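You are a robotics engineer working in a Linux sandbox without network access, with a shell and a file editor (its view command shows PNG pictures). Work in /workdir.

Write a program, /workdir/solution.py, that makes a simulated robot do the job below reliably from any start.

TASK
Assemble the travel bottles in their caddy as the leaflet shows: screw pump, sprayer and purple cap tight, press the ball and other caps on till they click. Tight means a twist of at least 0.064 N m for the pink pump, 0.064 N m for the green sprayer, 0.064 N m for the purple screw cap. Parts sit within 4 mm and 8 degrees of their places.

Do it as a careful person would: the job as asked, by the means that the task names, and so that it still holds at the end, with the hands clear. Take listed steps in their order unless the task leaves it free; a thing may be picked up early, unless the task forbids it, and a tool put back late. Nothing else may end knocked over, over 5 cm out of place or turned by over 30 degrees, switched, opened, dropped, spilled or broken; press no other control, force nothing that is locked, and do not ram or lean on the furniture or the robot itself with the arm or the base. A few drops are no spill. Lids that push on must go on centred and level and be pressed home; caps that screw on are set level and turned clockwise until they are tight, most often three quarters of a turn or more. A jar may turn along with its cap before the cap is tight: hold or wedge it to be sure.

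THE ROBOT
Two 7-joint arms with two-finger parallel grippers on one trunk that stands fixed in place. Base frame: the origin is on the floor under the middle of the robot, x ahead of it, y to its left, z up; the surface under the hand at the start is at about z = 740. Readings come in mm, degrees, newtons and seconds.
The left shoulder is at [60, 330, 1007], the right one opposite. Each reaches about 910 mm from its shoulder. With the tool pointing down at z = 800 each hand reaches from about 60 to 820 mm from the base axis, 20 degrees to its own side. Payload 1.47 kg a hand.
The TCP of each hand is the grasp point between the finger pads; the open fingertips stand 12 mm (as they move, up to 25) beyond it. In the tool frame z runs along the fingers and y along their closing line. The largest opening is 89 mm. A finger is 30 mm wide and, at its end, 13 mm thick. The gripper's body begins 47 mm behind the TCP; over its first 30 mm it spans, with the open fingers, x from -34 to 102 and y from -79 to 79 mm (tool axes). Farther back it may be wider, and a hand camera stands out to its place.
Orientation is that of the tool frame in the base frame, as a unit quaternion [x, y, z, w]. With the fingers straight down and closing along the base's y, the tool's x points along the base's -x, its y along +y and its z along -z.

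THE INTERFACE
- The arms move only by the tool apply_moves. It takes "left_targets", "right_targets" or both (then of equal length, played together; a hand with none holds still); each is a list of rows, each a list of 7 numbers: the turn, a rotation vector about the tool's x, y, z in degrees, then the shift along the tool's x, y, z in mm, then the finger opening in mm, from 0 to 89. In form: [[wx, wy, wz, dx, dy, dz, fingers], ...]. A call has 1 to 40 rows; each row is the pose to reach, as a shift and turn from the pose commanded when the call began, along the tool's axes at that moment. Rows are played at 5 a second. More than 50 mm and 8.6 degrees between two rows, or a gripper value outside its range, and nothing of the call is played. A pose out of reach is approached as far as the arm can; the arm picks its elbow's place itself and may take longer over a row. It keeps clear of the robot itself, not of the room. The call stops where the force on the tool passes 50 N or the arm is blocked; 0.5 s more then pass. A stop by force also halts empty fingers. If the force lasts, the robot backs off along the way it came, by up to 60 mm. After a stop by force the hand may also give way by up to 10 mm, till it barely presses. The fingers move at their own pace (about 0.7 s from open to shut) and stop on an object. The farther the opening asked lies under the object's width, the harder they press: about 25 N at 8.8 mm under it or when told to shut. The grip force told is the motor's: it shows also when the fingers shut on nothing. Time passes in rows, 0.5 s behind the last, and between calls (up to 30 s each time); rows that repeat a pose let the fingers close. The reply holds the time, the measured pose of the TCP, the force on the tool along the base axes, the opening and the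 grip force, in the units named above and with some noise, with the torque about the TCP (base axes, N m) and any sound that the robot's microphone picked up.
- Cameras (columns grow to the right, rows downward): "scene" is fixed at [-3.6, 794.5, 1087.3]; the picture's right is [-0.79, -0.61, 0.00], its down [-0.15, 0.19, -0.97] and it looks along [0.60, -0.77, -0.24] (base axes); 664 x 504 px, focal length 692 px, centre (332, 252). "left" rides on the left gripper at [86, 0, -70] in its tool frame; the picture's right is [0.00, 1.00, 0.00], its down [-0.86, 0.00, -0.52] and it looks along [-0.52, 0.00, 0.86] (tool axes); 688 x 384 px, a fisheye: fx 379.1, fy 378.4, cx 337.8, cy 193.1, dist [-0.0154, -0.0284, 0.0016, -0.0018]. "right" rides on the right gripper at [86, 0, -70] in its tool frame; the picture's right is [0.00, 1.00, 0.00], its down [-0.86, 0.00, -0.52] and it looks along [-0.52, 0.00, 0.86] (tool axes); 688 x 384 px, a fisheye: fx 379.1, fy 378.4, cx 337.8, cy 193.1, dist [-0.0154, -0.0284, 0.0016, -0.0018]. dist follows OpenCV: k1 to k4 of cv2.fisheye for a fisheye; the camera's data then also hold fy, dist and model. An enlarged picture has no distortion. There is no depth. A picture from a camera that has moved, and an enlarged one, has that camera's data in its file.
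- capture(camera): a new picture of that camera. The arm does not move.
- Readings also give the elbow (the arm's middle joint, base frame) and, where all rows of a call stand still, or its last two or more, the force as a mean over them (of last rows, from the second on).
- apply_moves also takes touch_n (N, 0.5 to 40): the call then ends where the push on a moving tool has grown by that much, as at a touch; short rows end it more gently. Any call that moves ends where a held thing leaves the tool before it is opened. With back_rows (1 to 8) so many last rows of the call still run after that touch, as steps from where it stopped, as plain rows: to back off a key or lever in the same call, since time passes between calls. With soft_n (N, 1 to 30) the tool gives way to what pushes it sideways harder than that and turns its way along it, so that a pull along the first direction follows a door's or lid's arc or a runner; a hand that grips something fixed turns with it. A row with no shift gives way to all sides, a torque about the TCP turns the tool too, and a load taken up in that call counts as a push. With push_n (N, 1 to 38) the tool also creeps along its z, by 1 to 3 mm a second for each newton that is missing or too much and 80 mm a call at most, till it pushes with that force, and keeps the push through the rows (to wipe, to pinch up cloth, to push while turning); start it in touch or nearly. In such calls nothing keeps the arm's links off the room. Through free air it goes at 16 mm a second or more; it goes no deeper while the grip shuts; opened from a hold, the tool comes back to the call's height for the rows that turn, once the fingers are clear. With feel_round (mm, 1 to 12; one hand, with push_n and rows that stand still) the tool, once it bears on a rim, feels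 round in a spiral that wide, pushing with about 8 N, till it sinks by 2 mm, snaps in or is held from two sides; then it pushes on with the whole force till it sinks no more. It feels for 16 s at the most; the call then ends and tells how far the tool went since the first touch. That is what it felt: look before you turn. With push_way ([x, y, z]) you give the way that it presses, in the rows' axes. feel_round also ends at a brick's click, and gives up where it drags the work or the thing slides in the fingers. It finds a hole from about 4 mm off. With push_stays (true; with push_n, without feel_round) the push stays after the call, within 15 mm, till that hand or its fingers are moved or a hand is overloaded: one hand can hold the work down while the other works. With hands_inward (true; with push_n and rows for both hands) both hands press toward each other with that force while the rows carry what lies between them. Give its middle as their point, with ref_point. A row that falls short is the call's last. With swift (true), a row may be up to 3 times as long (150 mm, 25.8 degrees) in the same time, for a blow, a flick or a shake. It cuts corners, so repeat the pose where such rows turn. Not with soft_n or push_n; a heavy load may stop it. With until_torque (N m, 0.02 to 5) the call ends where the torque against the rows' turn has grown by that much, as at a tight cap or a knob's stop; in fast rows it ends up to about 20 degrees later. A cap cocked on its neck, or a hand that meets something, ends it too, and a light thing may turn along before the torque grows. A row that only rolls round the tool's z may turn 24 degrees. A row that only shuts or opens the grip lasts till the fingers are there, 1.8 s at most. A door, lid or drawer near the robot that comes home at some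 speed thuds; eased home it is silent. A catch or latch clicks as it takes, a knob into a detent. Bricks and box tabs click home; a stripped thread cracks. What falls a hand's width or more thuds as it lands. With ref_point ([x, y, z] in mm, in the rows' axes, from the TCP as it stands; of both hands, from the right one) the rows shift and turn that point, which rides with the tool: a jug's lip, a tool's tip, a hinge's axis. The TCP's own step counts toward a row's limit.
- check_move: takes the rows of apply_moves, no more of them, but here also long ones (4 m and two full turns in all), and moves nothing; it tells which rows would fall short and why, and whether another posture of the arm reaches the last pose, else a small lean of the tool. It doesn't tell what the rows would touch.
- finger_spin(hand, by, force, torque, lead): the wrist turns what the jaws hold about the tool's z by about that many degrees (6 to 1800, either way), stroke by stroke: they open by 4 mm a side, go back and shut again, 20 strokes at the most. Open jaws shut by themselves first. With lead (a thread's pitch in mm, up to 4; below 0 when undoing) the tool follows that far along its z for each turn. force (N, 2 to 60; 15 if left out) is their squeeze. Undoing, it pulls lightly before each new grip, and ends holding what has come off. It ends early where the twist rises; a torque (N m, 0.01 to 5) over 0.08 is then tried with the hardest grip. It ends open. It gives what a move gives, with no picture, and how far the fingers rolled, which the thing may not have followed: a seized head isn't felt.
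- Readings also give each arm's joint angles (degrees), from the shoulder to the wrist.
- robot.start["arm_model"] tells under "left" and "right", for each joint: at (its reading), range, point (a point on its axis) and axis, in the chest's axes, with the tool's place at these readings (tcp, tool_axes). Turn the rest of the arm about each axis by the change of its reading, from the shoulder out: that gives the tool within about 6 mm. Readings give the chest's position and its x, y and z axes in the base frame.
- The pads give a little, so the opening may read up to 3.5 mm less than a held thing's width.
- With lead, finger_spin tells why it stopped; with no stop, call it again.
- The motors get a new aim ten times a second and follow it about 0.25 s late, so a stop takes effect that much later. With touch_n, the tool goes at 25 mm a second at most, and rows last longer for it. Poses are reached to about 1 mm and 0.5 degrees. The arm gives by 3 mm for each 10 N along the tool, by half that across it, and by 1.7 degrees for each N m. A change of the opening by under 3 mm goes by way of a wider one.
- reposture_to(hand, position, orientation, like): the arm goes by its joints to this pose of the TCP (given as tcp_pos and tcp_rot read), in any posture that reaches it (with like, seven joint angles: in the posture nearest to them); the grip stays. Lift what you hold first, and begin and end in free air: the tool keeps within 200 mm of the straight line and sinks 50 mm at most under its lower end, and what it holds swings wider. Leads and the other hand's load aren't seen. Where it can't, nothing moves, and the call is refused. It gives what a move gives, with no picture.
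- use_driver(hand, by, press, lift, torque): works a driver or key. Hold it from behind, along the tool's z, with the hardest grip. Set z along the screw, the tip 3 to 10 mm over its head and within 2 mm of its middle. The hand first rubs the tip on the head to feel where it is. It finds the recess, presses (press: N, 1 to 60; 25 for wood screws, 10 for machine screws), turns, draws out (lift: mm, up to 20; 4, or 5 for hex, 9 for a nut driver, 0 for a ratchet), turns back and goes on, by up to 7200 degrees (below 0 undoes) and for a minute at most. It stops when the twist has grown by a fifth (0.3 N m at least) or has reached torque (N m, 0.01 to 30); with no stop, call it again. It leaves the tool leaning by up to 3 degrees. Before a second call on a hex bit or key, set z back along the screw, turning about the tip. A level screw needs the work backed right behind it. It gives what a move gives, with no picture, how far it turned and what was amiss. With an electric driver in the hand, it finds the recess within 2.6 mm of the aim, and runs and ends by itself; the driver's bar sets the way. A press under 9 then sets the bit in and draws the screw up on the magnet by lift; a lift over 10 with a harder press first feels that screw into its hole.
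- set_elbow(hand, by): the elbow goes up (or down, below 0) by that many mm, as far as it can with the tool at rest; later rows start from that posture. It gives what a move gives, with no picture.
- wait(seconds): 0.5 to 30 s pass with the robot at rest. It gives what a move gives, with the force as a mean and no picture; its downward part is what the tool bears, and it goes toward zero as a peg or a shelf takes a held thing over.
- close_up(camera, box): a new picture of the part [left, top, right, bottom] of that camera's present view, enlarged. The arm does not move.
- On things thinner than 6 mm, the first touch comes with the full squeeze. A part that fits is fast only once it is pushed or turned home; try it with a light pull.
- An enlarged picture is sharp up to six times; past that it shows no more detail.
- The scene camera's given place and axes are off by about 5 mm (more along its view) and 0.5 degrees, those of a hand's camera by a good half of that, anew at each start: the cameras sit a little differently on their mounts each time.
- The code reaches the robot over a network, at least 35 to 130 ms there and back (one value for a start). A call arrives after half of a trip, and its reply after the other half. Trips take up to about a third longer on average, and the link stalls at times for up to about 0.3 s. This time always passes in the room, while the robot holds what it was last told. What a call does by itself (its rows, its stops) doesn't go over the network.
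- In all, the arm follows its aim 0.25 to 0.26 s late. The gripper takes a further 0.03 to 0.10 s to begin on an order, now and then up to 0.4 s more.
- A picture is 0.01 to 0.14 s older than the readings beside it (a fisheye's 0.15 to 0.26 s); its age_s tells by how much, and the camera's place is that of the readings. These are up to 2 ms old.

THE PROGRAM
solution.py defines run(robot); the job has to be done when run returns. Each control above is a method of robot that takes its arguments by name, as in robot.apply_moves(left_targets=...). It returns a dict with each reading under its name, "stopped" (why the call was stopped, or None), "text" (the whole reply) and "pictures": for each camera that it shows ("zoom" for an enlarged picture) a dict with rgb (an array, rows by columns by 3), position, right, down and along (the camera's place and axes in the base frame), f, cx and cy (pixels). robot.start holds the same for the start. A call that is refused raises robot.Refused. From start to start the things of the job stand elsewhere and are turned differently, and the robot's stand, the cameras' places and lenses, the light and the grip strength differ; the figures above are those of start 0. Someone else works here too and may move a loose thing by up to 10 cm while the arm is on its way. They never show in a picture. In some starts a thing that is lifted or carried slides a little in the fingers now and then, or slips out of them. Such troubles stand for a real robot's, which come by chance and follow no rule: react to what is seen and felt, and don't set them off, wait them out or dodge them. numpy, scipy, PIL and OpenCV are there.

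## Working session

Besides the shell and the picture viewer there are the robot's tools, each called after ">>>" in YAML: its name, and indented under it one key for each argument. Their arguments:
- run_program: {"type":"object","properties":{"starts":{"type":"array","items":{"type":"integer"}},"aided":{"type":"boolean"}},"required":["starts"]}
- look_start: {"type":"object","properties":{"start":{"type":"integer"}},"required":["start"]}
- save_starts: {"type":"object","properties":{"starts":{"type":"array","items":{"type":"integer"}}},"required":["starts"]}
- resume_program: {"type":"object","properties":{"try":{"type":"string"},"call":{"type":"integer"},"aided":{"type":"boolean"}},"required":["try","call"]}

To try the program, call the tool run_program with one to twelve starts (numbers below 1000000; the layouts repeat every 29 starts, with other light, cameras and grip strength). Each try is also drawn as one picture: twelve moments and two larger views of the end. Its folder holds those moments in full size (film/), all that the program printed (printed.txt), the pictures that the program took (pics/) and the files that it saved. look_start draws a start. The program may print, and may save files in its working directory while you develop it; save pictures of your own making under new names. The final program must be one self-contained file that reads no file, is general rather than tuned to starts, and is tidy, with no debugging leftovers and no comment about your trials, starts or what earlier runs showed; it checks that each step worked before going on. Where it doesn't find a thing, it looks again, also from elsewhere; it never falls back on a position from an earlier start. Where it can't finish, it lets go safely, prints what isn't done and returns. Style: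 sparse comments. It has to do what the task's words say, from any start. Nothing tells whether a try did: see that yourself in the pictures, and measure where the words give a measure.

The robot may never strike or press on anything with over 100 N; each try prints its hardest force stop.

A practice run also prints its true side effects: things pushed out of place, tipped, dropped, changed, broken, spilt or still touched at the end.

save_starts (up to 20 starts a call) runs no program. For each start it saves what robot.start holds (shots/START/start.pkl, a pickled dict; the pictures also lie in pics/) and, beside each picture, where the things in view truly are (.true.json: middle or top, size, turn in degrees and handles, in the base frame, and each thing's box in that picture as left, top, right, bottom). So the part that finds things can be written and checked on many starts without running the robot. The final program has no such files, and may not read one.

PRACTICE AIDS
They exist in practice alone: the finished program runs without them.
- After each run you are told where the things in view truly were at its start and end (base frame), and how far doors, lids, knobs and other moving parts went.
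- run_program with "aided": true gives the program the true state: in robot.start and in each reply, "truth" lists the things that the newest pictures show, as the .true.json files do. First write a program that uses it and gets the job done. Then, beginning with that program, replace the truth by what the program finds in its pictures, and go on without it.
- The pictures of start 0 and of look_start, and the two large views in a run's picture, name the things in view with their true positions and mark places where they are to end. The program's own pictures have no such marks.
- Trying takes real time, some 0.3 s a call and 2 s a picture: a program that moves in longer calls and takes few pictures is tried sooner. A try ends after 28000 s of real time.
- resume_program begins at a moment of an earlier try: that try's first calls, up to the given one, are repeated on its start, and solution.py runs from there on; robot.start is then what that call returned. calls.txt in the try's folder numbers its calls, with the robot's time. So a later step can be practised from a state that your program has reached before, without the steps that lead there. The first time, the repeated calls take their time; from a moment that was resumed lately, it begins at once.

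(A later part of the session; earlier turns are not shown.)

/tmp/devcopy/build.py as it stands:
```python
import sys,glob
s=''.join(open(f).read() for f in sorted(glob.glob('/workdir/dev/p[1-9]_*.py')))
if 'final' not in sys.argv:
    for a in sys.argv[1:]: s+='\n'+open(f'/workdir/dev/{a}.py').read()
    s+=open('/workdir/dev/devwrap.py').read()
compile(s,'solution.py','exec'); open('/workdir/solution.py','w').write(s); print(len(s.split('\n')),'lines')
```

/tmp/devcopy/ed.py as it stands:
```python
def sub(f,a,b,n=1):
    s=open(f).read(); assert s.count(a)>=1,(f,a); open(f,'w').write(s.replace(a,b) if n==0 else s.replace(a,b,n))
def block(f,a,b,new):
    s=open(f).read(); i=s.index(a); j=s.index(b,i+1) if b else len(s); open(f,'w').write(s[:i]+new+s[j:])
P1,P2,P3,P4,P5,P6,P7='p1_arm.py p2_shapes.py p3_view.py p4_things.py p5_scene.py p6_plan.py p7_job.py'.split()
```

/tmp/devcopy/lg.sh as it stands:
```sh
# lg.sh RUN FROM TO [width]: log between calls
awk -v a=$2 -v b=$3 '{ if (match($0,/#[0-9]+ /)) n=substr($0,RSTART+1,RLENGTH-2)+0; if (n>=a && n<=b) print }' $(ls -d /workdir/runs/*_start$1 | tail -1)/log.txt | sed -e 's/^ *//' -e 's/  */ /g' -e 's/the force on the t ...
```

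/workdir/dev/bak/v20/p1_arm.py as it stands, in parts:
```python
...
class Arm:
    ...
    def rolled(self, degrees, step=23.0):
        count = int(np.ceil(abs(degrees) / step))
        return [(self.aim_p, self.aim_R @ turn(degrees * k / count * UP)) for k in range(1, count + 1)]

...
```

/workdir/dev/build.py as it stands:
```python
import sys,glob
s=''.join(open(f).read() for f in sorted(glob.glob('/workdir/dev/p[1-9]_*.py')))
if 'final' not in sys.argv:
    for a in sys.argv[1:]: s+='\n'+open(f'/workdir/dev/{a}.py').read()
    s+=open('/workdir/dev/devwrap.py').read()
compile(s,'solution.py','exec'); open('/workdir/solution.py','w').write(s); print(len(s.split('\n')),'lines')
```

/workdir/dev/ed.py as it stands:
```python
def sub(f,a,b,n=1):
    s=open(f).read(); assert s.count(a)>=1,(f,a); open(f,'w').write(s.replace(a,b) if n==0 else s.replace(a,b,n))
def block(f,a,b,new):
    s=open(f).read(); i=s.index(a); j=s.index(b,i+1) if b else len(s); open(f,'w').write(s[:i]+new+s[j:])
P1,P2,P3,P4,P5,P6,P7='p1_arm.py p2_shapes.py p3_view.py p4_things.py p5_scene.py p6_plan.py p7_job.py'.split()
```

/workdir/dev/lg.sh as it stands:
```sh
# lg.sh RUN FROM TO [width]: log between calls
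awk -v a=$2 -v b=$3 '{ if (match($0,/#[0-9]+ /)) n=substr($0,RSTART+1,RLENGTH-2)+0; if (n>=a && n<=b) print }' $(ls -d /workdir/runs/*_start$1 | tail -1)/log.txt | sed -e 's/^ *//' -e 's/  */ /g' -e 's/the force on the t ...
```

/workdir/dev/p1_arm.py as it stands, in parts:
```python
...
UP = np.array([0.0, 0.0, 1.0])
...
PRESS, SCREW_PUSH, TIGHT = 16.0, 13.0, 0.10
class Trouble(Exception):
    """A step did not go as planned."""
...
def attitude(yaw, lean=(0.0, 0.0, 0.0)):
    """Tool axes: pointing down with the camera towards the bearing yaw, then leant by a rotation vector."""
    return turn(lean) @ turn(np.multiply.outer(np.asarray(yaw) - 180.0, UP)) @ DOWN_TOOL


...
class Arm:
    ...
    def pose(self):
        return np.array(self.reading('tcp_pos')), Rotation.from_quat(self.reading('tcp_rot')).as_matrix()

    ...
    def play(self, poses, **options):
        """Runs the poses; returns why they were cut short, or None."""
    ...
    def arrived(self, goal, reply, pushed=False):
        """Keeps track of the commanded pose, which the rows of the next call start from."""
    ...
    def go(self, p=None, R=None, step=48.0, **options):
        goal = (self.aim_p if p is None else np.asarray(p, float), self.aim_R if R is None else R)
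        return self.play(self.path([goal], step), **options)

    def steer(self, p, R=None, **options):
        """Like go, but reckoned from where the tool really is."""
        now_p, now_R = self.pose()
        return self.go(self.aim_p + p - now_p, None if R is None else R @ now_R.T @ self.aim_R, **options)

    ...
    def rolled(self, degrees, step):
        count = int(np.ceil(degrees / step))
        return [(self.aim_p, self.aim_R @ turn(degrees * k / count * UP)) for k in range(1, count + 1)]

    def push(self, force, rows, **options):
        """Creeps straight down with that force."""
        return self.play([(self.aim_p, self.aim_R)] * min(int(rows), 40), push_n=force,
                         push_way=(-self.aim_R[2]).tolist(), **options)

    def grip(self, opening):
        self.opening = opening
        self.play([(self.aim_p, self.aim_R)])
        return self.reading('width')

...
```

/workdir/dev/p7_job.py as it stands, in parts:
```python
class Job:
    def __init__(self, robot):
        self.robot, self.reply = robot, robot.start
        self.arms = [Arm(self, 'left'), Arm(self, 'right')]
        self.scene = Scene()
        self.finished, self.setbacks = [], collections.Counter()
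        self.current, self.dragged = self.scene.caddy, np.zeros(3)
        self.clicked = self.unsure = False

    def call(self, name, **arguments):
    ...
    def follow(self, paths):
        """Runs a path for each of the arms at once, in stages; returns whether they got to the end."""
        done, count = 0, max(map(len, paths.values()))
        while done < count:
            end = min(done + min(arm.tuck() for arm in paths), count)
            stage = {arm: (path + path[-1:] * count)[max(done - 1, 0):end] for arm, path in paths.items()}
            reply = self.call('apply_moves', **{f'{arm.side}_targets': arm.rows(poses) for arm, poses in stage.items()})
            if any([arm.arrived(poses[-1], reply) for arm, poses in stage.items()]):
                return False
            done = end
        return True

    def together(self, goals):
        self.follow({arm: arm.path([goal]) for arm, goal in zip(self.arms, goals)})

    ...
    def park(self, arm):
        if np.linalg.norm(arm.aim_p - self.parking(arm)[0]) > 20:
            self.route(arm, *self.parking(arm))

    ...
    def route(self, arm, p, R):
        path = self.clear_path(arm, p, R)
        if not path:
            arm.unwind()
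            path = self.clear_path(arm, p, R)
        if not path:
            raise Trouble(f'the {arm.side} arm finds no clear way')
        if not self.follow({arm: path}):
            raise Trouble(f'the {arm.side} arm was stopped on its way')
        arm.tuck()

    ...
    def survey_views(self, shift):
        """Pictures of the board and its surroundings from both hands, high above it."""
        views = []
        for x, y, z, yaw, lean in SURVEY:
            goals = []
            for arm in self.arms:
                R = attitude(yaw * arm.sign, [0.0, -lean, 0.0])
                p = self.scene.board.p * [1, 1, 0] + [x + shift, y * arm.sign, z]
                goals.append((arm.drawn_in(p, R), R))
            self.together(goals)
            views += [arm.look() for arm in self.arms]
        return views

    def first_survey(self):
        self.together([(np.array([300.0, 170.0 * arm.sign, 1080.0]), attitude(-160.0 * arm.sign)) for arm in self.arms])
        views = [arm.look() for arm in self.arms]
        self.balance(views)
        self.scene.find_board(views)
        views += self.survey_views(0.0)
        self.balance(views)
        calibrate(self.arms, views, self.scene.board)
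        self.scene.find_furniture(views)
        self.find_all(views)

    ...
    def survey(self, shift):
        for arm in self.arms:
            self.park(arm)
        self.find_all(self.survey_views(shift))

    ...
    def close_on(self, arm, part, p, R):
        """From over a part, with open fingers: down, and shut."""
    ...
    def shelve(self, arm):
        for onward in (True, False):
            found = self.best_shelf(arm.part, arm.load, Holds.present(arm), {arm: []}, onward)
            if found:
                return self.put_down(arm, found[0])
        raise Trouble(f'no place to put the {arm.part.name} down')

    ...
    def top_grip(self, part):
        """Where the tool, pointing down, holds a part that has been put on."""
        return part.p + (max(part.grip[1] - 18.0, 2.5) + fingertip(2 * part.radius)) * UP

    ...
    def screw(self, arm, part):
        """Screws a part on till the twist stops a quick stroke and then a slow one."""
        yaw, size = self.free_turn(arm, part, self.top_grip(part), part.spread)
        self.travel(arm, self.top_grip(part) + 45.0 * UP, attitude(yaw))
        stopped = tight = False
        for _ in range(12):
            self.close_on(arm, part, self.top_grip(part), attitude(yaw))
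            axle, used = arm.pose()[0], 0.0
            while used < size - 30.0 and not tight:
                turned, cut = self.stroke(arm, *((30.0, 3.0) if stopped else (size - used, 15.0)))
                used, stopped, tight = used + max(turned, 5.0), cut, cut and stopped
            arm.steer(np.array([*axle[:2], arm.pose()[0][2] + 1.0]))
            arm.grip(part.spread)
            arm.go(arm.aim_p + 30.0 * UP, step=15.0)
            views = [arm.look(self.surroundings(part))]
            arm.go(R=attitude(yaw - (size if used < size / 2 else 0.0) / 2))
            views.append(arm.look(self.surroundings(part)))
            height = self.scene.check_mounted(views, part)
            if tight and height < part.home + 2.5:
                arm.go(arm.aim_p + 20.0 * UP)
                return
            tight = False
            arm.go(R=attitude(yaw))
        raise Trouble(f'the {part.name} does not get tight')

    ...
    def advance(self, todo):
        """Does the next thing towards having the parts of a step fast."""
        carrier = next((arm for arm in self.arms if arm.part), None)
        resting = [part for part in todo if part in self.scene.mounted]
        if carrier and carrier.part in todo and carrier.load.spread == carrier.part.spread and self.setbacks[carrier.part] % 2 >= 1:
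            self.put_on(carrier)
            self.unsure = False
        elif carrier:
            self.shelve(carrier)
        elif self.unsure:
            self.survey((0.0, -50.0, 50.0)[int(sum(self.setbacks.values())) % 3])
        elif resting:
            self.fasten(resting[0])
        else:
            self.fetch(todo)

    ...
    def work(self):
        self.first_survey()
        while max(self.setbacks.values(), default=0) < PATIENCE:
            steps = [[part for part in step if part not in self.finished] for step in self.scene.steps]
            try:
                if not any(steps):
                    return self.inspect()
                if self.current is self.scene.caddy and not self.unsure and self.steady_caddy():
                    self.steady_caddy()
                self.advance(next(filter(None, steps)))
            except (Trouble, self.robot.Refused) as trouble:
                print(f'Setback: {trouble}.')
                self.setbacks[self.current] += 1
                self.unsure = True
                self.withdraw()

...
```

```bash
cd /workdir/dev; bash lg.sh 184 335 356 230; echo ...; bash lg.sh 184 385 420 200 | grep -v "^found\|ELBOW" | head -50
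```

```text
#338 r 14 t463 [ 299.9 -600.7 1059.7] F [-0.4 -0.4 -1.1] Tz -0.03 w 43.7 g 0.0 j [-42 -23 -5 124 -2 79 2] 
> take green sprayer (0.96,620,(left,left))
> route left [ 522.9 -102.2 830. ] yaw-6/lean1
#342 l 19 t468 [ 522.1 -102.6 828.1] F [-0.1 -0.3 0.4] Tz -0.01 w 34.8 g 0.0 j [-100 -58 121 79 50 72 12] 
> check_loose (v344) green sprayer
fit green sprayer [344] like 0.50 moved [-0.7 1.2 -0. ] p[ 523.1 -101.1 760.1] tilt 89.0 az 174 ERR[-0.4 0.3 -0. ] truetilt 90
#345 l 1 t470 [ 522.7 -100.8 803.1] F [0.6 0.5 0. ] Tz 0.01 w 34.8 g 0.0 j [-100 -59 122 80 52 69 11] 
> close_on left green sprayer [ 522.2 -101. 775. ] yaw-6/lean1
#346 l 1 {'touch_n': 4.0} t472 [ 522.1 -102. 775.2] F [ 0.1 -0.1 0.1] Tz 0.01 w 34.8 g 0.1 j [-101 -62 124 80 54 67 10] 
#347 l 2 t473 [ 522.5 -100.8 775.3] F [0.2 0.1 0.6] Tz -0.01 w 34.8 g 0.1 j [-101 -62 124 80 54 67 10] 
#348 l 1 t474 [ 522.4 -100.9 775.4] F [ 0.2 -0.4 -0.3] Tz -0.01 w 24.3 g 27.4 j [-101 -62 124 80 54 67 10] 
#349 l 1 t475 [ 522.5 -101.1 781.7] F [-0.8 -0.2 -0.7] Tz 0.01 w 24.3 g 27.8 j [-100 -61 124 80 53 68 10] 
> way_out left [ 0. 0. 55.]
= way_out (([ 522.3 -100.7 799.7],yaw-6/lean1),([ 522.3 -100.7 818.1],yaw-6/lean1),([ 522.3 -100.7 836.4],yaw-6/lean1)) cpu 0.1
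#350 l 3 {'touch_n': 2.5} t477 [ 522.8 -101. 814.6] F [ 1. 0.1 -2. ] Tz 0.03 w 24.3 g 28.0 j [-100 -59 121 80 52 71 11] ["stopped in row 3 (left hand): the force on the tool changed by as much as was asked; the commanded pose now 
#351 l 1 {'touch_n': 3.0} t480 [ 521.6 -100.5 778.2] F [0.2 0.4 0.8] Tz -0.01 w 24.3 g 28.0 j [-100 -62 123 80 54 68 10] ["stopped in row 1 (left hand): the force on the tool changed by as much as was asked; the commanded pose now
> release left green sprayer
#352 l 1 t481 [ 521.6 -100.5 778.1] F [ 0.1 -0.1 0.1] Tz -0.04 w 34.3 g 0.0 j [-100 -62 123 80 54 68 10] 
#353 l 3 t482 [ 521.6 -101.1 828.7] F [-0.4 -0.7 0.1] Tz -0.02 w 34.3 g 0.1 j [-99 -58 120 79 51 73 11] 
!! TROUBLE the green sprayer is caught
> withdraw
#354 l 1 t483 [ 521.7 -101. 828.9] F [ 0.4 0. -0.4] Tz 0.02 w 44.2 g 0.0 j [-99 -58 120 79 51 73 11] 
#355 l 3 t484 [ 521.3 -100.5 897.8] F [ 0.3 0.3 -0.3] Tz -0.03 w 44.2 g 0.0 j [-99 -54 116 75 48 80 13] 
#356 r 1 t486 [ 298.6 -601.8 1059.9] F [ 0.3 -0.5 0.2] Tz -0.02 w 53.4 g 0.0 j [-42 -23 -5 124 -2 79 1] 
> survey -50.00
> route left [ 313.3 570.5 1060. ] yaw43/lean0
...
#386 r 16 t538 [528.7 -69.3 884.8] F [-0.3 -0.3 -0.1] Tz -0.02 w 53.4 g 0.2 j [ -1 33 43 93 -30 78 24] 
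> route right [ 533.6 -130.4 884.4] yaw4/lean15
#390 r 6 t541 [ 534.5 -130.7 884.6] F [-0.6 1.4 0.2] Tz -0.01 w 53.4 g 0.0 j [-28 22 49 112 -2 54 17] 
= examine (v388,v392) cpu 0.5
> check_loose (v388,v392) green sprayer
fit green sprayer [388, 392] like 0.53 moved [ 1. -1.2 2.1] p[ 523.9 -102. 760.1] tilt 81.1 az 174 ERR[ 0.3 -0.6 0.1] truetilt 82
> plan green sprayer
> relay green sprayer True
> route right [ 300. -600. 1060.] yaw-48/lean0
#394 r 14 t548 [ 301.1 -601.3 1060.2] F [-0.2 1.1 0. ] Tz 0.02 w 53.4 g 0.1 j [-68 -24 16 124 6 79 -6] 
> best_shelf green sprayer green sprayer True
= best_shelf (green sprayer,(left,left)) cpu 9.8
> take green sprayer (1.92,601,(left,left))
> route left [ 523.5 -101.9 832.4] yaw174/lean1
#399 l 24 t564 [ 523.2 -104.1 900.3] F [-0.4 -0.5 -0.4] Tz -0.01 w 34.4 g 0.0 j [ 9 47 54 77 -39 74 -122] 
#400 l 3 t565 [ 523.7 -102.2 832.8] F [ 0.1 0.1 -0.4] Tz 0.03 w 34.4 g 0.0 j [ 9 51 50 82 -42 66 -120] 
> check_loose (v402) green sprayer
fit green sprayer [402] like 0.48 moved [0. 1.8 0. ] p[ 523.9 -100.1 760.1] tilt 81.1 az 175 ERR[0.3 1.2 0.1] truetilt 82
#403 l 1 t567 [523.7 -99.5 804.8] F [ 0.3 -0.8 0.3] Tz -0.03 w 34.4 g 0.1 j [ 9 53 49 84 -43 62 -119] 
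> close_on left green sprayer [ 523.5 -100.1 777.4] yaw175/lean1
#404 l 1 {'touch_n': 4.0} t569 [ 524. -100.2 777.3] F [ 0.5 1.5 -0.7] Tz -0.01 w 34.4 g 0.1 j [ 10 55 47 83 -45 60 -118] 
#405 l 1 t570 [ 524.2 -100.1 777.4] F [-0.9 -0.1 -0.4] Tz 0.01 w 24.2 g 27.0 j [ 10 55 47 83 -45 60 -118] 
#406 l 1 t570 [ 524. -100.9 783.5] F [ 0.4 -0.2 -0.6] Tz 0.04 w 24.2 g 27.2 j [ 10 55 47 83 -45 61 -119] 
> way_out left [-0. -0. 55.]
= way_out (([ 537. -100.6 783.3],yaw174/lean1),([ 550.3 -100.6 783.3],yaw174/lean1),([ 563.6 -100.6 783.3],yaw174/lean1),([ 563.6 -100.6 801.7],yaw174/lean1)) cpu 0.1
#407 l 6 {'touch_n': 2.5} t575 [ 563.4 -100.3 837.5] F [ 0. 0.8 -0.2] Tz 0.0 w 24.2 g 27.9 j [ 12 56 49 71 -43 70 -125] 
= take left cpu 0.4
> put_down left green sprayer
> check_load left
fit green sprayer [409] like 0.47 moved [0.2 0.6 0.1] p[563.4 -99.6 820.2] tilt 80.7 az 174 ERR[0.8 0.8 0.2] truetilt 82
fit green sprayer [409] like 0.47 moved [ 0.1 0.7 -1. ] p[563.1 -99.4 819.9] tilt 79.1 az 174 ERR[ 0.5 0.9 -0.3] truetilt 82
> bring left green sprayer 40.00
> route left [300.3 4.6 820.3] yaw-45/lean11
#414 l 17 t583 [301.1 3.5 822.1] F [-0.5 1.1 -0.2] Tz 0.03 w 24.2 g 28.0 j [ 51 8 2 132 2 50 7] 
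= bring ([300.3 4.6 780.3],yaw-45/lean11) cpu 0.1
#415 l 1 {'touch_n': 3.0} t585 [299.4 5.1 783.3] F [-0.1 0. -0.2] Tz -0.01 w 24.2 g 28.1 j [ 54 13 -1 133 2 45 6] 
#416 l 14 {'push_n': 2.5} t589 [299.5 4.8 777.7] F [-0.2 1. 2.2] Tz -0.03 w 24.2 g 27.5 j [ 54 14 -1 133 2 44 6] 
> release left green sprayer
#417 l 1 t590 [299.4 5. 777.3] F [ 0.2 -0.1 0.2] Tz 0.03 w 34.4 g 0.1 j [ 54 14 -1 133 2 44 6] 
#418 l 3 t591 [299.7 4.8 827.8] F [-0.5 0.1 0.2] Tz 0.01 w 34.4 g 0.0 j [ 54 7 -1 131 2 52 7] 
= relay True cpu 11.4
= fetch None cpu 13.8
> fetch (green sprayer)
> plan green sprayer
= plan (5.52,445,(left,left)) cpu 1.2
> study green sprayer left
> examine left green sprayer 
> route left [295.6 -29.6 886.1] yaw-54/lean15
#420 l 3 t594 [296.5 -29. 885.3] F [-0.8 0.9 0.2] Tz 0.02 w 34.4 g 0.1 j [ 59 7 2 121 -10 64 13] 
> route left [327.7 23.6 886.1] yaw-31/lean15
```

```bash
cd /workdir/dev; python3 - <<'E'
from ed import *
sub(P7,'in stages; returns whether they got to the end."""','in stages; returns why they were cut short, or None."""')
sub(P7,"""            if any([arm.arrived(poses[-1], reply) for arm, poses in stage.items()]):
                return False
            done = end
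        return True
""","""            cuts = [arm.arrived(poses[-1], reply) for arm, poses in stage.items()]
            if any(cuts):
                return next(filter(None, cuts))
            done = end
        return None
""")
sub(P7,"""        if not self.follow({arm: path}):
            raise Trouble(f'the {arm.side} arm was stopped on its way')
""","""        cut = self.follow({arm: path})
        if cut:
            raise Trouble(f'the {arm.side} arm was stopped on its way ({cut})')
""")
sub(P7,"""    def first_survey(self):
        self.together([(np.array([300.0, 170.0 * arm.sign, 1080.0]), attitude(-160.0 * arm.sign)) for arm in self.arms])
""","""    def first_survey(self, shift):
        self.together([(np.array([300.0 + shift, 170.0 * arm.sign, 1080.0]), attitude(-160.0 * arm.sign)) for arm in self.arms])
""")
sub(P7,"views += self.survey_views(0.0)","views += self.survey_views(shift)")
sub(P7,"""            self.survey((0.0, -50.0, 50.0)[int(sum(self.setbacks.values())) % 3])
""","""            survey = self.first_survey if self.scene.rack.p is None else self.survey
            survey((0.0, -50.0, 50.0)[int(sum(self.setbacks.values())) % 3])
""")
sub(P7,"        self.first_survey()\n","")
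sub(P7,"        self.clicked = self.unsure = False\n","        self.clicked, self.unsure = False, True\n")
sub(P7,"""        for arm in self.arms:
            if arm.part:
                self.shelve(arm)
            self.park(arm)
""","""        for arm in self.arms if self.scene.rack.p is not None else ():
            if arm.part:
                self.shelve(arm)
            self.park(arm)
""")
sub(P1,"count = int(np.ceil(degrees / step))","count = int(np.ceil(abs(degrees) / step))")
sub(P7,"""        stopped = tight = False
        for _ in range(12):""","""        stopped, tight, jams = False, False, 0
        for _ in range(12):""")
sub(P7,"""            tight = False
            arm.go(R=attitude(yaw))
        raise Trouble(f'the {part.name} does not get tight')
""","""            jams, tight = jams + tight, False
            if jams == 2:
                self.back_off(arm, part, yaw - size, size)
                stopped, jams = False, 0
            arm.go(R=attitude(yaw))
        raise Trouble(f'the {part.name} does not get tight')

    def back_off(self, arm, part, yaw, degrees):
        \"\"\"Undoes a part that has jammed short of home, so that it can sit level again.\"\"\"
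        arm.go(R=attitude(yaw))
        self.close_on(arm, part, self.top_grip(part), attitude(yaw))
        arm.push(SCREW_PUSH, 5)
        arm.play(arm.rolled(-degrees, 15.0), push_n=SCREW_PUSH)
        self.let_go(arm, part, self.top_grip(part))

    def let_go(self, arm, part, axle):
        arm.steer(np.array([*axle[:2], arm.pose()[0][2] + 1.0]))
        arm.grip(part.spread)
        arm.go(arm.aim_p + 30.0 * UP, step=15.0)
""")
sub(P7,"""            arm.steer(np.array([*axle[:2], arm.pose()[0][2] + 1.0]))
            arm.grip(part.spread)
            arm.go(arm.aim_p + 30.0 * UP, step=15.0)
            views = [arm""","""            self.let_go(arm, part, axle)
            views = [arm""")
E
python3 build.py; grep -n "stopped" /workdir/runs/025_start180/log.txt | head -3; grep -n "def wall" -A4 p5_scene.py
```

```text
1917 lines
226:     #161 l 13  t231 [494.5 228.6 911.3] F [ 0.5 -0.1 -0.2] Tz -0.01 w 0.1 g 22.4 j [ 28 -11 -14 146 -16  27  26] ['heard: thud', 'stopped in row 12 (left hand): the held thing left the tool; the commanded pose is now the measured one']
227:     !! TROUBLE the left arm was stopped on its way
518:   #366 l 15 {'push_n': 13.0, 'until_torque': 0.1} t530 [528.6  75.  842.5] F [-1.1 -0.2  0.7] Tz -0.01 w 24.5 g 28.0 j [ 24  20   4 112  -2  47  69] ['stopped in row 5 (left hand): the torque grew by the amount asked; the commanded pose is now the measured one']
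43:    def wall(self):
44-        """The y of the wall and window beyond the table's left end."""
45-        return 550.0 if self.board.p is None else self.board.p[1] + 650.0
46-
47-    def furniture(self):
```

>>> run_program:
  starts: [228,206,211,214,215,217]
  aided: true

```text
start 228: the program ran to its end; ended at 987 s after 728 calls; force stops 0; side effects: none; picture: runs/026_start228/film.png
truly, at the start (base frame, mm): white bottle caddy middle [656.0, 20.0, 762.0], turned 175.0 degrees; pink travel bottle middle [473.0, 237.0, 786.0], turned -129.0 degrees; green travel bottle middle [582.0, 174.0, 786.0], turned -142.0 degrees; purple travel bottle middle [639.0, 242.0, 786.0], turned -53.0 degrees; pink pump middle [591.0, 95.0, 762.0], turned -174.0 degrees; pink bottle cap middle [496.0, -305.0, 762.0], turned -107.0 degrees; green sprayer middle [637.0, -227.0, 767.0], turned 95.0 degrees; green bottle cap middle [424.0, -261.0, 753.0], turned -97.0 degrees; white roller ball middle [680.0, -122.0, 769.0], turned -90.0 degrees; purple screw cap middle [761.0, -61.0, 752.0], turned 85.0 degrees; white washing basket middle [675.0, 440.0, 785.0], turned -180.0 degrees; lilac t-shirt middle [697.0, 448.0, 788.0]; blue felt board middle [595.0, -37.0, 744.0], turned -90.0 degrees
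truly, at the end (base frame, mm): white bottle caddy middle [633.0, 48.0, 762.0], turned 176.0 degrees; pink travel bottle middle [693.0, 45.0, 790.0], turned -145.0 degrees; green travel bottle middle [633.0, 48.0, 790.0], turned -154.0 degrees; purple travel bottle middle [572.0, 52.0, 790.0], turned -77.0 degrees; pink pump middle [693.0, 45.0, 810.0], turned 146.0 degrees; pink bottle cap middle [693.0, 45.0, 847.0], turned -78.0 degrees; green sprayer middle [633.0, 48.0, 809.0], turned 132.0 degrees; green bottle cap middle [633.0, 48.0, 846.0], turned -79.0 degrees; white roller ball middle [572.0, 52.0, 832.0], turned -105.0 degrees; purple screw cap middle [572.0, 52.0, 832.0], turned 61.0 degrees; white washing basket middle [675.0, 440.0, 785.0], turned -180.0 degrees; lilac t-shirt middle [697.0, 448.0, 788.0]; folded lilac t-shirt middle [619.0, -534.0, 769.0], turned -89.0 degrees
All parts are in place and fast.
finished 9 calls 728 sim 986.6 cpu 124

start 206: the program ran to its end; ended at 1069 s after 795 calls; force stops 0; side effects: none; picture: runs/026_start206/film.png
truly, at the start (base frame, mm): white bottle caddy middle [356.0, -64.0, 762.0], turned -101.0 degrees; pink travel bottle middle [667.0, 165.0, 757.0], turned 88.0 degrees; green travel bottle middle [519.0, 315.0, 778.0], turned -157.0 degrees; purple travel bottle middle [662.0, -17.0, 778.0], turned 171.0 degrees; pink pump middle [627.0, -15.0, 765.0], turned 71.0 degrees; pink bottle cap middle [325.0, 97.0, 754.0], turned 67.0 degrees; green sprayer middle [645.0, 101.0, 758.0], turned -11.0 degrees; green bottle cap middle [488.0, -269.0, 761.0], turned 166.0 degrees; white roller ball middle [570.0, -75.0, 769.0], turned -90.0 degrees; purple screw cap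 middle [331.0, -228.0, 755.0], turned -168.0 degrees; blue felt board middle [485.0, 10.0, 744.0], turned -90.0 degrees; wooden pump rack middle [570.0, -151.0, 780.0], turned -90.0 degrees; lilac t-shirt middle [598.0, 498.0, 788.0]; white washing basket middle [575.0, 490.0, 785.0], turned 180.0 degrees
truly, at the end (base frame, mm): white bottle caddy middle [368.0, -62.0, 762.0], turned -99.0 degrees; pink travel bottle middle [378.0, -3.0, 790.0], turned 49.0 degrees; green travel bottle middle [368.0, -62.0, 790.0], turned 93.0 degrees; purple travel bottle middle [358.0, -121.0, 790.0], turned 176.0 degrees; pink pump middle [378.0, -3.0, 810.0], turned 10.0 degrees; pink bottle cap middle [378.0, -3.0, 847.0], turned 74.0 degrees; green sprayer middle [368.0, -62.0, 809.0], turned 3.0 degrees; green bottle cap middle [368.0, -62.0, 846.0], turned -146.0 degrees; white roller ball middle [358.0, -121.0, 832.0], turned -99.0 degrees; purple screw cap middle [358.0, -121.0, 832.0], turned -150.0 degrees; lilac t-shirt middle [598.0, 498.0, 788.0]; white washing basket middle [575.0, 490.0, 785.0], turned 180.0 degrees; folded lilac t-shirt middle [519.0, -484.0, 769.0], turned -89.0 degrees; folded lilac t-shirt middle [536.0, -479.0, 749.0], turned -91.0 degrees
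TROUBLE 191 the pink bottle has slipped out
Setback: the pink bottle has slipped out.
All parts are in place and fast.
finished 9 calls 795 sim 1069.2 cpu 124

start 211: the program ran to its end; ended at 1185 s after 855 calls; force stops 0; side effects: none; picture: runs/026_start211/film.png
truly, at the start (base frame, mm): white bottle caddy middle [548.0, 29.0, 762.0], turned -154.0 degrees; pink travel bottle middle [529.0, 197.0, 786.0], turned -110.0 degrees; green travel bottle middle [464.0, 223.0, 786.0], turned -138.0 degrees; purple travel bottle middle [666.0, 219.0, 786.0], turned 16.0 degrees; pink pump middle [504.0, -143.0, 761.0], turned 52.0 degrees; pink bottle cap middle [379.0, -46.0, 754.0], turned 3.0 degrees; green sprayer middle [435.0, -199.0, 766.0], turned 87.0 degrees; green bottle cap middle [660.0, 137.0, 761.0], turned 163.0 degrees; white roller ball middle [645.0, -86.0, 769.0], turned -93.0 degrees; purple screw cap middle [370.0, -312.0, 755.0], turned -31.0 degrees; wooden pump rack middle [641.0, -162.0, 780.0], turned -93.0 degrees; blue felt board middle [564.0, 2.0, 744.0], turned -93.0 degrees
truly, at the end (base frame, mm): white bottle caddy middle [554.0, 30.0, 762.0], turned -154.0 degrees; pink travel bottle middle [608.0, 55.0, 790.0], turned -131.0 degrees; green travel bottle middle [553.0, 29.0, 790.0], turned -140.0 degrees; purple travel bottle middle [500.0, 3.0, 790.0], turned 1.0 degrees; pink pump middle [608.0, 55.0, 810.0], turned 138.0 degrees; pink bottle cap middle [608.0, 55.0, 847.0], turned 15.0 degrees; green sprayer middle [553.0, 29.0, 809.0], turned -90.0 degrees; green bottle cap middle [553.0, 29.0, 846.0], turned 165.0 degrees; purple screw cap middle [500.0, 3.0, 832.0], turned -3.0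 degrees; folded lilac t-shirt middle [569.0, -534.0, 769.0], turned -89.0 degrees; folded lilac t-shirt middle [586.0, -529.0, 749.0], turned -91.0 degrees; lilac t-shirt middle [647.0, 448.0, 788.0]; white washing basket middle [625.0, 440.0, 785.0], turned -180.0 degrees
TROUBLE 234 the pink pump met something on its way down
Setback: the pink pump met something on its way down.
TROUBLE 449 the green sprayer does not sit right
Setback: the green sprayer does not sit right.
TROUBLE 603 the purple screw cap is not where it was
Setback: the purple screw cap is not where it was.
All parts are in place and fast.
finished 9 calls 855 sim 1184.9 cpu 155

start 214: the program ran to its end; ended at 960 s after 737 calls; force stops 0; side effects: none; picture: runs/026_start214/film.png
truly, at the start (base frame, mm): white bottle caddy middle [557.0, 166.0, 762.0], turned -172.0 degrees; pink travel bottle middle [393.0, 285.0, 786.0], turned 166.0 degrees; green travel bottle middle [714.0, 136.0, 778.0], turned -84.0 degrees; purple travel bottle middle [411.0, 148.0, 786.0], turned -132.0 degrees; pink pump middle [535.0, -37.0, 760.0], turned 136.0 degrees; pink bottle cap middle [412.0, 216.0, 762.0], turned -34.0 degrees; green sprayer middle [395.0, -42.0, 761.0], turned -79.0 degrees; green bottle cap middle [491.0, -97.0, 761.0], turned 118.0 degrees; white roller ball middle [596.0, 65.0, 769.0], turned -91.0 degrees; purple screw cap middle [387.0, 93.0, 763.0], turned -131.0 degrees; blue felt board middle [513.0, 151.0, 744.0], turned -91.0 degrees; wooden pump rack middle [595.0, -11.0, 780.0], turned -91.0 degrees
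truly, at the end (base frame, mm): white bottle caddy middle [572.0, 164.0, 762.0], turned -173.0 degrees; pink travel bottle middle [631.0, 172.0, 790.0], turned 152.0 degrees; green travel bottle middle [572.0, 164.0, 790.0], turned -75.0 degrees; purple travel bottle middle [512.0, 157.0, 790.0], turned -129.0 degrees; pink pump middle [631.0, 172.0, 810.0], turned -34.0 degrees; pink bottle cap middle [631.0, 172.0, 847.0], turned -31.0 degrees; green sprayer middle [572.0, 164.0, 809.0], turned -160.0 degrees; green bottle cap middle [572.0, 164.0, 846.0], turned 160.0 degrees; white roller ball middle [512.0, 157.0, 832.0], turned -60.0 degrees; purple screw cap middle [512.0, 157.0, 832.0], turned -122.0 degrees; white washing basket middle [625.0, 590.0, 785.0], turned -180.0 degrees; lilac t-shirt middle [647.0, 598.0, 788.0]; folded lilac t-shirt middle [569.0, -384.0, 769.0], turned -89.0 degrees
TROUBLE 166 the green sprayer is not where it was
Setback: the green sprayer is not where it was.
All parts are in place and fast.
finished 9 calls 737 sim 959.7 cpu 118

start 215: the program ran to its end; ended at 495 s after 367 calls; force stops 0; side effects: none; picture: runs/026_start215/film.png
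truly, at the start (base frame, mm): white bottle caddy middle [401.0, 220.0, 762.0], turned 103.0 degrees; pink travel bottle middle [631.0, 166.0, 786.0], turned -56.0 degrees; green travel bottle middle [542.0, 229.0, 786.0], turned 120.0 degrees; purple travel bottle middle [577.0, 334.0, 786.0], turned 70.0 degrees; pink pump middle [394.0, -108.0, 762.0], turned -92.0 degrees; pink bottle cap middle [418.0, -65.0, 762.0], turned 50.0 degrees; green sprayer middle [797.0, -184.0, 758.0], turned -119.0 degrees; green bottle cap middle [687.0, 164.0, 753.0], turned 91.0 degrees; white roller ball middle [616.0, -21.0, 769.0], turned -90.0 degrees; purple screw cap middle [395.0, 17.0, 763.0], turned 167.0 degrees; wooden pump rack middle [616.0, -96.0, 780.0], turned -90.0 degrees; blue felt board middle [531.0, 64.0, 744.0], turned -90.0 degrees; folded lilac t-shirt middle [569.0, -434.0, 769.0], turned -89.0 degrees; travel bottle leaflet middle [855.0, 174.0, 873.0], turned -82.0 degrees; lilac t-shirt middle [647.0, 548.0, 788.0]; white washing basket middle [625.0, 540.0, 785.0], turned -180.0 degrees
truly, at the end (base frame, mm): white bottle caddy middle [417.0, 220.0, 762.0], turned 103.0 degrees; pink travel bottle middle [431.0, 161.0, 790.0], turned -79.0 degrees; green travel bottle middle [202.0, 78.0, 63.0], turned 138.0 degrees; purple travel bottle middle [404.0, 278.0, 790.0], turned 62.0 degrees; pink pump middle [394.0, -109.0, 762.0], turned -92.0 degrees; pink bottle cap middle [418.0, -65.0, 762.0], turned 50.0 degrees; green sprayer middle [797.0, -184.0, 758.0], turned -119.0 degrees; green bottle cap middle [687.0, 164.0, 753.0], turned 91.0 degrees; white roller ball middle [616.0, -21.0, 769.0], turned -90.0 degrees; purple screw cap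 middle [395.0, 17.0, 763.0], turned 167.0 degrees; white washing basket middle [625.0, 540.0, 785.0], turned -180.0 degrees; folded lilac t-shirt middle [569.0, -434.0, 769.0], turned -89.0 degrees; lilac t-shirt middle [647.0, 548.0, 788.0]
TROUBLE 111 the left arm was stopped on its way (stopped in row 6 (left hand): the held thing left the tool; the commanded pose is now the measured one)
TROUBLE 117 the green bottle has slipped out
Setback: the green bottle has slipped out.
TROUBLE 202 the green bottle is not where it was
Setback: the green bottle is not where it was.
TROUBLE 233 the green bottle is not in sight
Setback: the green bottle is not in sight.
TROUBLE 263 the green bottle is not in sight
Setback: the green bottle is not in sight.
TROUBLE 301 the green bottle is not where it was
Setback: the green bottle is not where it was.
TROUBLE 333 the green bottle is not in sight
Setback: the green bottle is not in sight.
TROUBLE 363 the green bottle is not in sight
Setback: the green bottle is not in sight.
Not done: green bottle, pink pump, green sprayer, roller ball, purple screw cap, green cap, pink cap.
finished 2 calls 367 sim 495.2 cpu 102

start 217: the program ran to its end; ended at 977 s after 721 calls; force stops 0; side effects: none; picture: runs/026_start217/film.png
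truly, at the start (base frame, mm): white bottle caddy middle [510.0, 132.0, 762.0], turned 177.0 degrees; pink travel bottle middle [471.0, 323.0, 786.0], turned 164.0 degrees; green travel bottle middle [566.0, 296.0, 786.0], turned -53.0 degrees; purple travel bottle middle [312.0, 448.0, 757.0], turned 3.0 degrees; pink pump middle [344.0, 140.0, 765.0], turned -106.0 degrees; pink bottle cap middle [264.0, -83.0, 754.0], turned -160.0 degrees; green sprayer middle [327.0, 10.0, 766.0], turned 177.0 degrees; green bottle cap middle [357.0, 198.0, 761.0], turned -49.0 degrees; white roller ball middle [520.0, 25.0, 769.0], turned -90.0 degrees; purple screw cap middle [353.0, -94.0, 763.0], turned 112.0 degrees; wooden pump rack middle [520.0, -50.0, 780.0], turned -90.0 degrees; blue felt board middle [435.0, 110.0, 744.0], turned -90.0 degrees; lilac t-shirt middle [547.0, 598.0, 788.0]; white washing basket middle [525.0, 590.0, 785.0], turned -180.0 degrees
truly, at the end (base frame, mm): white bottle caddy middle [508.0, 131.0, 762.0], turned 177.0 degrees; pink travel bottle middle [568.0, 127.0, 790.0], turned 140.0 degrees; green travel bottle middle [508.0, 131.0, 790.0], turned -80.0 degrees; purple travel bottle middle [447.0, 134.0, 790.0], turned 123.0 degrees; pink pump middle [568.0, 127.0, 810.0], turned -111.0 degrees; pink bottle cap middle [568.0, 127.0, 847.0], turned -104.0 degrees; green sprayer middle [508.0, 131.0, 809.0], turned -165.0 degrees; green bottle cap middle [508.0, 131.0, 846.0], turned -64.0 degrees; white roller ball middle [447.0, 134.0, 832.0], turned -78.0 degrees; purple screw cap middle [447.0, 134.0, 832.0], turned 120.0 degrees; lilac t-shirt middle [547.0, 598.0, 788.0]; white washing basket middle [525.0, 590.0, 785.0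], turned -180.0 degrees; folded lilac t-shirt middle [469.0, -384.0, 769.0], turned -89.0 degrees; folded lilac t-shirt middle [486.0, -379.0, 749.0], turned -91.0 degrees
truly, parts that move: pink gift box inner wall turns from 90 (shut) to 0 (open) degrees: 0 at the start, 0 to 0 on the way, 0 at the end; pink gift box wall top turns from 90 (shut) to 0 (open) degrees: -0 at the start, -0 to -0 on the way, -0 at the end; pink gift box front wall turns from 90 (shut) to 0 (open) degrees: -0 at the start, -0 to -0 on the way, -0 at the end; pink gift box back wall turns from 90 (shut) to 0 (open) degrees: -0 at the start, -0 to -0 on the way, -0 at the end
All parts are in place and fast.
finished 9 calls 721 sim 976.6 cpu 114
```

```bash
cd /workdir/dev; bash lg.sh 215 96 120 250 | grep -v ELBOW; echo; bash lg.sh 206 178 195 250 | grep -v ELBOW
```

```text
#98 l 3 t116 [542.7 230.2 862.7] F [0.7 0. 0.3] Tz -0.02 w 43.8 g 0.0 j [ 14 12 -2 120 0 48 0] 
> check_loose (v100) green bottle
fit green bottle [100] like 0.63 moved [-0.4 -0.3 -0. ] p[541.7 229. 747.5] tilt 0.0 az -4 ERR[-0.3 -0. -0.5] truetilt 0
#101 l 1 t118 [541.2 228. 834.4] F [-0.3 -0.6 -0.1] Tz 0.0 w 43.8 g 0.0 j [ 14 15 -2 122 1 43 -1] 
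> close_on left green bottle [541.7 229. 807.2] yaw-12/lean0
#102 l 1 {'touch_n': 4.0} t120 [542. 229. 808.] F [ 0.6 1. -1. ] Tz -0.01 w 43.8 g 0.1 j [ 14 18 -2 123 1 39 0] 
#103 l 1 t121 [541.8 229.1 807.7] F [0.3 0.5 1.1] Tz -0.01 w 34.0 g 27.4 j [ 14 18 -2 123 1 39 0] 
#104 l 1 t122 [541.8 229.3 813.3] F [-0.4 -0.7 -1. ] Tz 0.0 w 34.0 g 27.6 j [ 14 17 -2 123 0 40 0] 
> way_out left [-0. -0. 55.]
= way_out (([541.9 229.3 831.7],yaw-12/lean0),([541.9 229.3 850. ],yaw-12/lean0),([541.9 229.3 868.4],yaw-12/lean0)) cpu 0.1
#105 l 3 {'touch_n': 2.5} t125 [543.1 229.2 866.6] F [ 0.3 -0.2 -1.6] Tz 0.01 w 34.0 g 28.5 j [ 14 12 -2 120 0 48 0] 
= take left cpu 0.3
> put_on left
> examine left green bottle 
> route left [414.2 317.4 893.9] yaw-17/lean15
#107 l 9 t128 [414. 318.5 892.9] F [-0.1 -0.6 -1.1] Tz 0.02 w 34.0 g 27.4 j [ 6 -12 -12 142 14 57 -31] 
> route left [415.8 243. 924.2] yaw-40/lean15
#111 l 6 t131 [415.7 245. 922.9] F [-0.1 0.5 -0.2] Tz 0.01 w 0.0 g 21.4 j [ 11 -17 9 142 -14 56 -11] ['heard: thud', 'stopped in row 6 (left hand): the held thing left the tool; the commanded pose is now the measured one']
!! TROUBLE the left arm was stopped on its way (stopped in row 6 (left hand): the held thing left the tool; the commanded pose is now the measured one)
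> route left [469.1 237.7 915.9] yaw-62/lean15
#113 l 6 t133 [469.2 238.3 916.4] F [0.2 0.5 0.2] Tz 0.01 w 0.0 g 20.9 j [ 12 2 6 122 -11 67 -39] 
= examine (v109,v115) cpu 0.6
> check_caddy (v109,v115) green
fit caddy [109, 115] like 0.63 moved [ 0.1 -0.2 0. ] p[416. 220.5 747.2] tilt 0.0 az 104 ERR[-1. 0.5 -0.8] truetilt 0
> check_load left
!! TROUBLE the green bottle has slipped out
> withdraw
#118 l 1 t137 [469.1 238.4 916.5] F [-0.5 -0.1 0.4] Tz 0.0 w 24.6 g 0.1 j [ 12 2 6 122 -11 67 -38] 
#119 l 3 t138 [467.9 239.1 986.2] F [-0.1 -0.5 0.6] Tz -0.01 w 24.6 g 0.1 j [ 12 -2 6 115 -10 78 -41] 
#120 r 1 t140 [ 299.2 -598.6 1059.4] F [-0.3 0.4 -0.4] Tz -0.01 w 88.6 g 0.0 j [ 30 -50 -52 122 -37 94 36] 
> survey -50.00
> route left [ 311.3 574.9 1060. ] yaw44/lean0

#180 l 6 t245 [464.1 111.3 835.8] F [ 0.4 -0.6 0.7] Tz 0.01 w 43.4 g 0.0 j [ 43 35 -13 92 -2 88 -16] 
> check_loose (v182) pink bottle
fit pink bottle [182] like 0.60 moved [ 0.1 0.3 -0. ] p[424. 154.2 764.7] tilt 89.6 az -46 ERR[-0.7 -0.2 0. ] truetilt 90
#183 l 1 t247 [466. 110. 808.2] F [ 0.4 -0.2 0. ] Tz 0.0 w 43.4 g 0.0 j [ 43 38 -13 92 -1 84 -15] 
> close_on left pink bottle [464.7 111.9 780.4] yaw-46/lean35
#184 l 1 {'touch_n': 4.0} t249 [462.6 112.8 778.9] F [ 0.4 0. -0.2] Tz -0.01 w 43.4 g 0.0 j [ 42 40 -12 94 -1 80 -16] 
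#185 l 2 t250 [465.7 112.3 780.2] F [-0.5 0.6 -0.2] Tz -0.01 w 43.4 g 0.0 j [ 42 40 -12 93 -1 81 -16] 
#186 l 2 t251 [465.6 112.3 780.2] F [-0.1 0.4 -0.5] Tz -0.04 w 43.4 g 0.1 j [ 42 40 -12 93 -1 81 -16] 
#187 l 2 t252 [465.6 112.3 780.2] F [ 0.3 0.2 -0.2] Tz 0.02 w 43.4 g 0.1 j [ 42 40 -12 93 -1 81 -16] 
#188 l 2 t253 [464.1 111.9 781.2] F [-0.4 1.1 0. ] Tz -0.01 w 43.4 g 0.0 j [ 42 40 -12 93 -1 81 -16] 
#189 l 1 t254 [464.6 111.7 781.5] F [ 0.6 0.3 -0.1] Tz 0.01 w 33.4 g 27.7 j [ 42 40 -12 93 -1 81 -16] 
#190 l 1 t255 [464.6 112.3 787.3] F [-0.2 -0.6 -0.8] Tz 0.01 w 33.4 g 27.8 j [ 42 39 -12 93 -1 82 -16] 
> way_out left [ 0. 0. 55.]
= way_out (([464.4 112. 805.4],yaw-46/lean35),([464.4 112. 823.8],yaw-46/lean35),([464.4 112. 842.1],yaw-46/lean35)) cpu 0.1
#191 l 3 {'touch_n': 2.5} t258 [463.5 111.6 841.7] F [ 0. -1.2 -1.1] Tz 0.01 w 29.6 g 28.0 j [ 42 34 -12 92 -2 88 -16] 
!! TROUBLE the pink bottle has slipped out
> withdraw
#192 l 1 t259 [463.4 111.5 841.7] F [0.3 0.7 0.2] Tz 0.02 w 39.4 g 0.1 j [ 42 34 -12 92 -2 88 -16] 
#193 l 3 t260 [463. 111.8 912.4] F [ 0.2 0.4 -0.7] Tz -0.01 w 39.4 g 0.0 j [ 42 29 -12 87 -3 97 -16] 
#194 r 1 t262 [ 300.9 -601.1 1058.5] F [ 0.6 -0.5 0.7] Tz -0.03 w 53.2 g 0.0 j [-19 -25 -23 124 -10 80 9] 
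> survey -50.00
> route left [ 336.2 519.5 1060. ] yaw34/lean0
```

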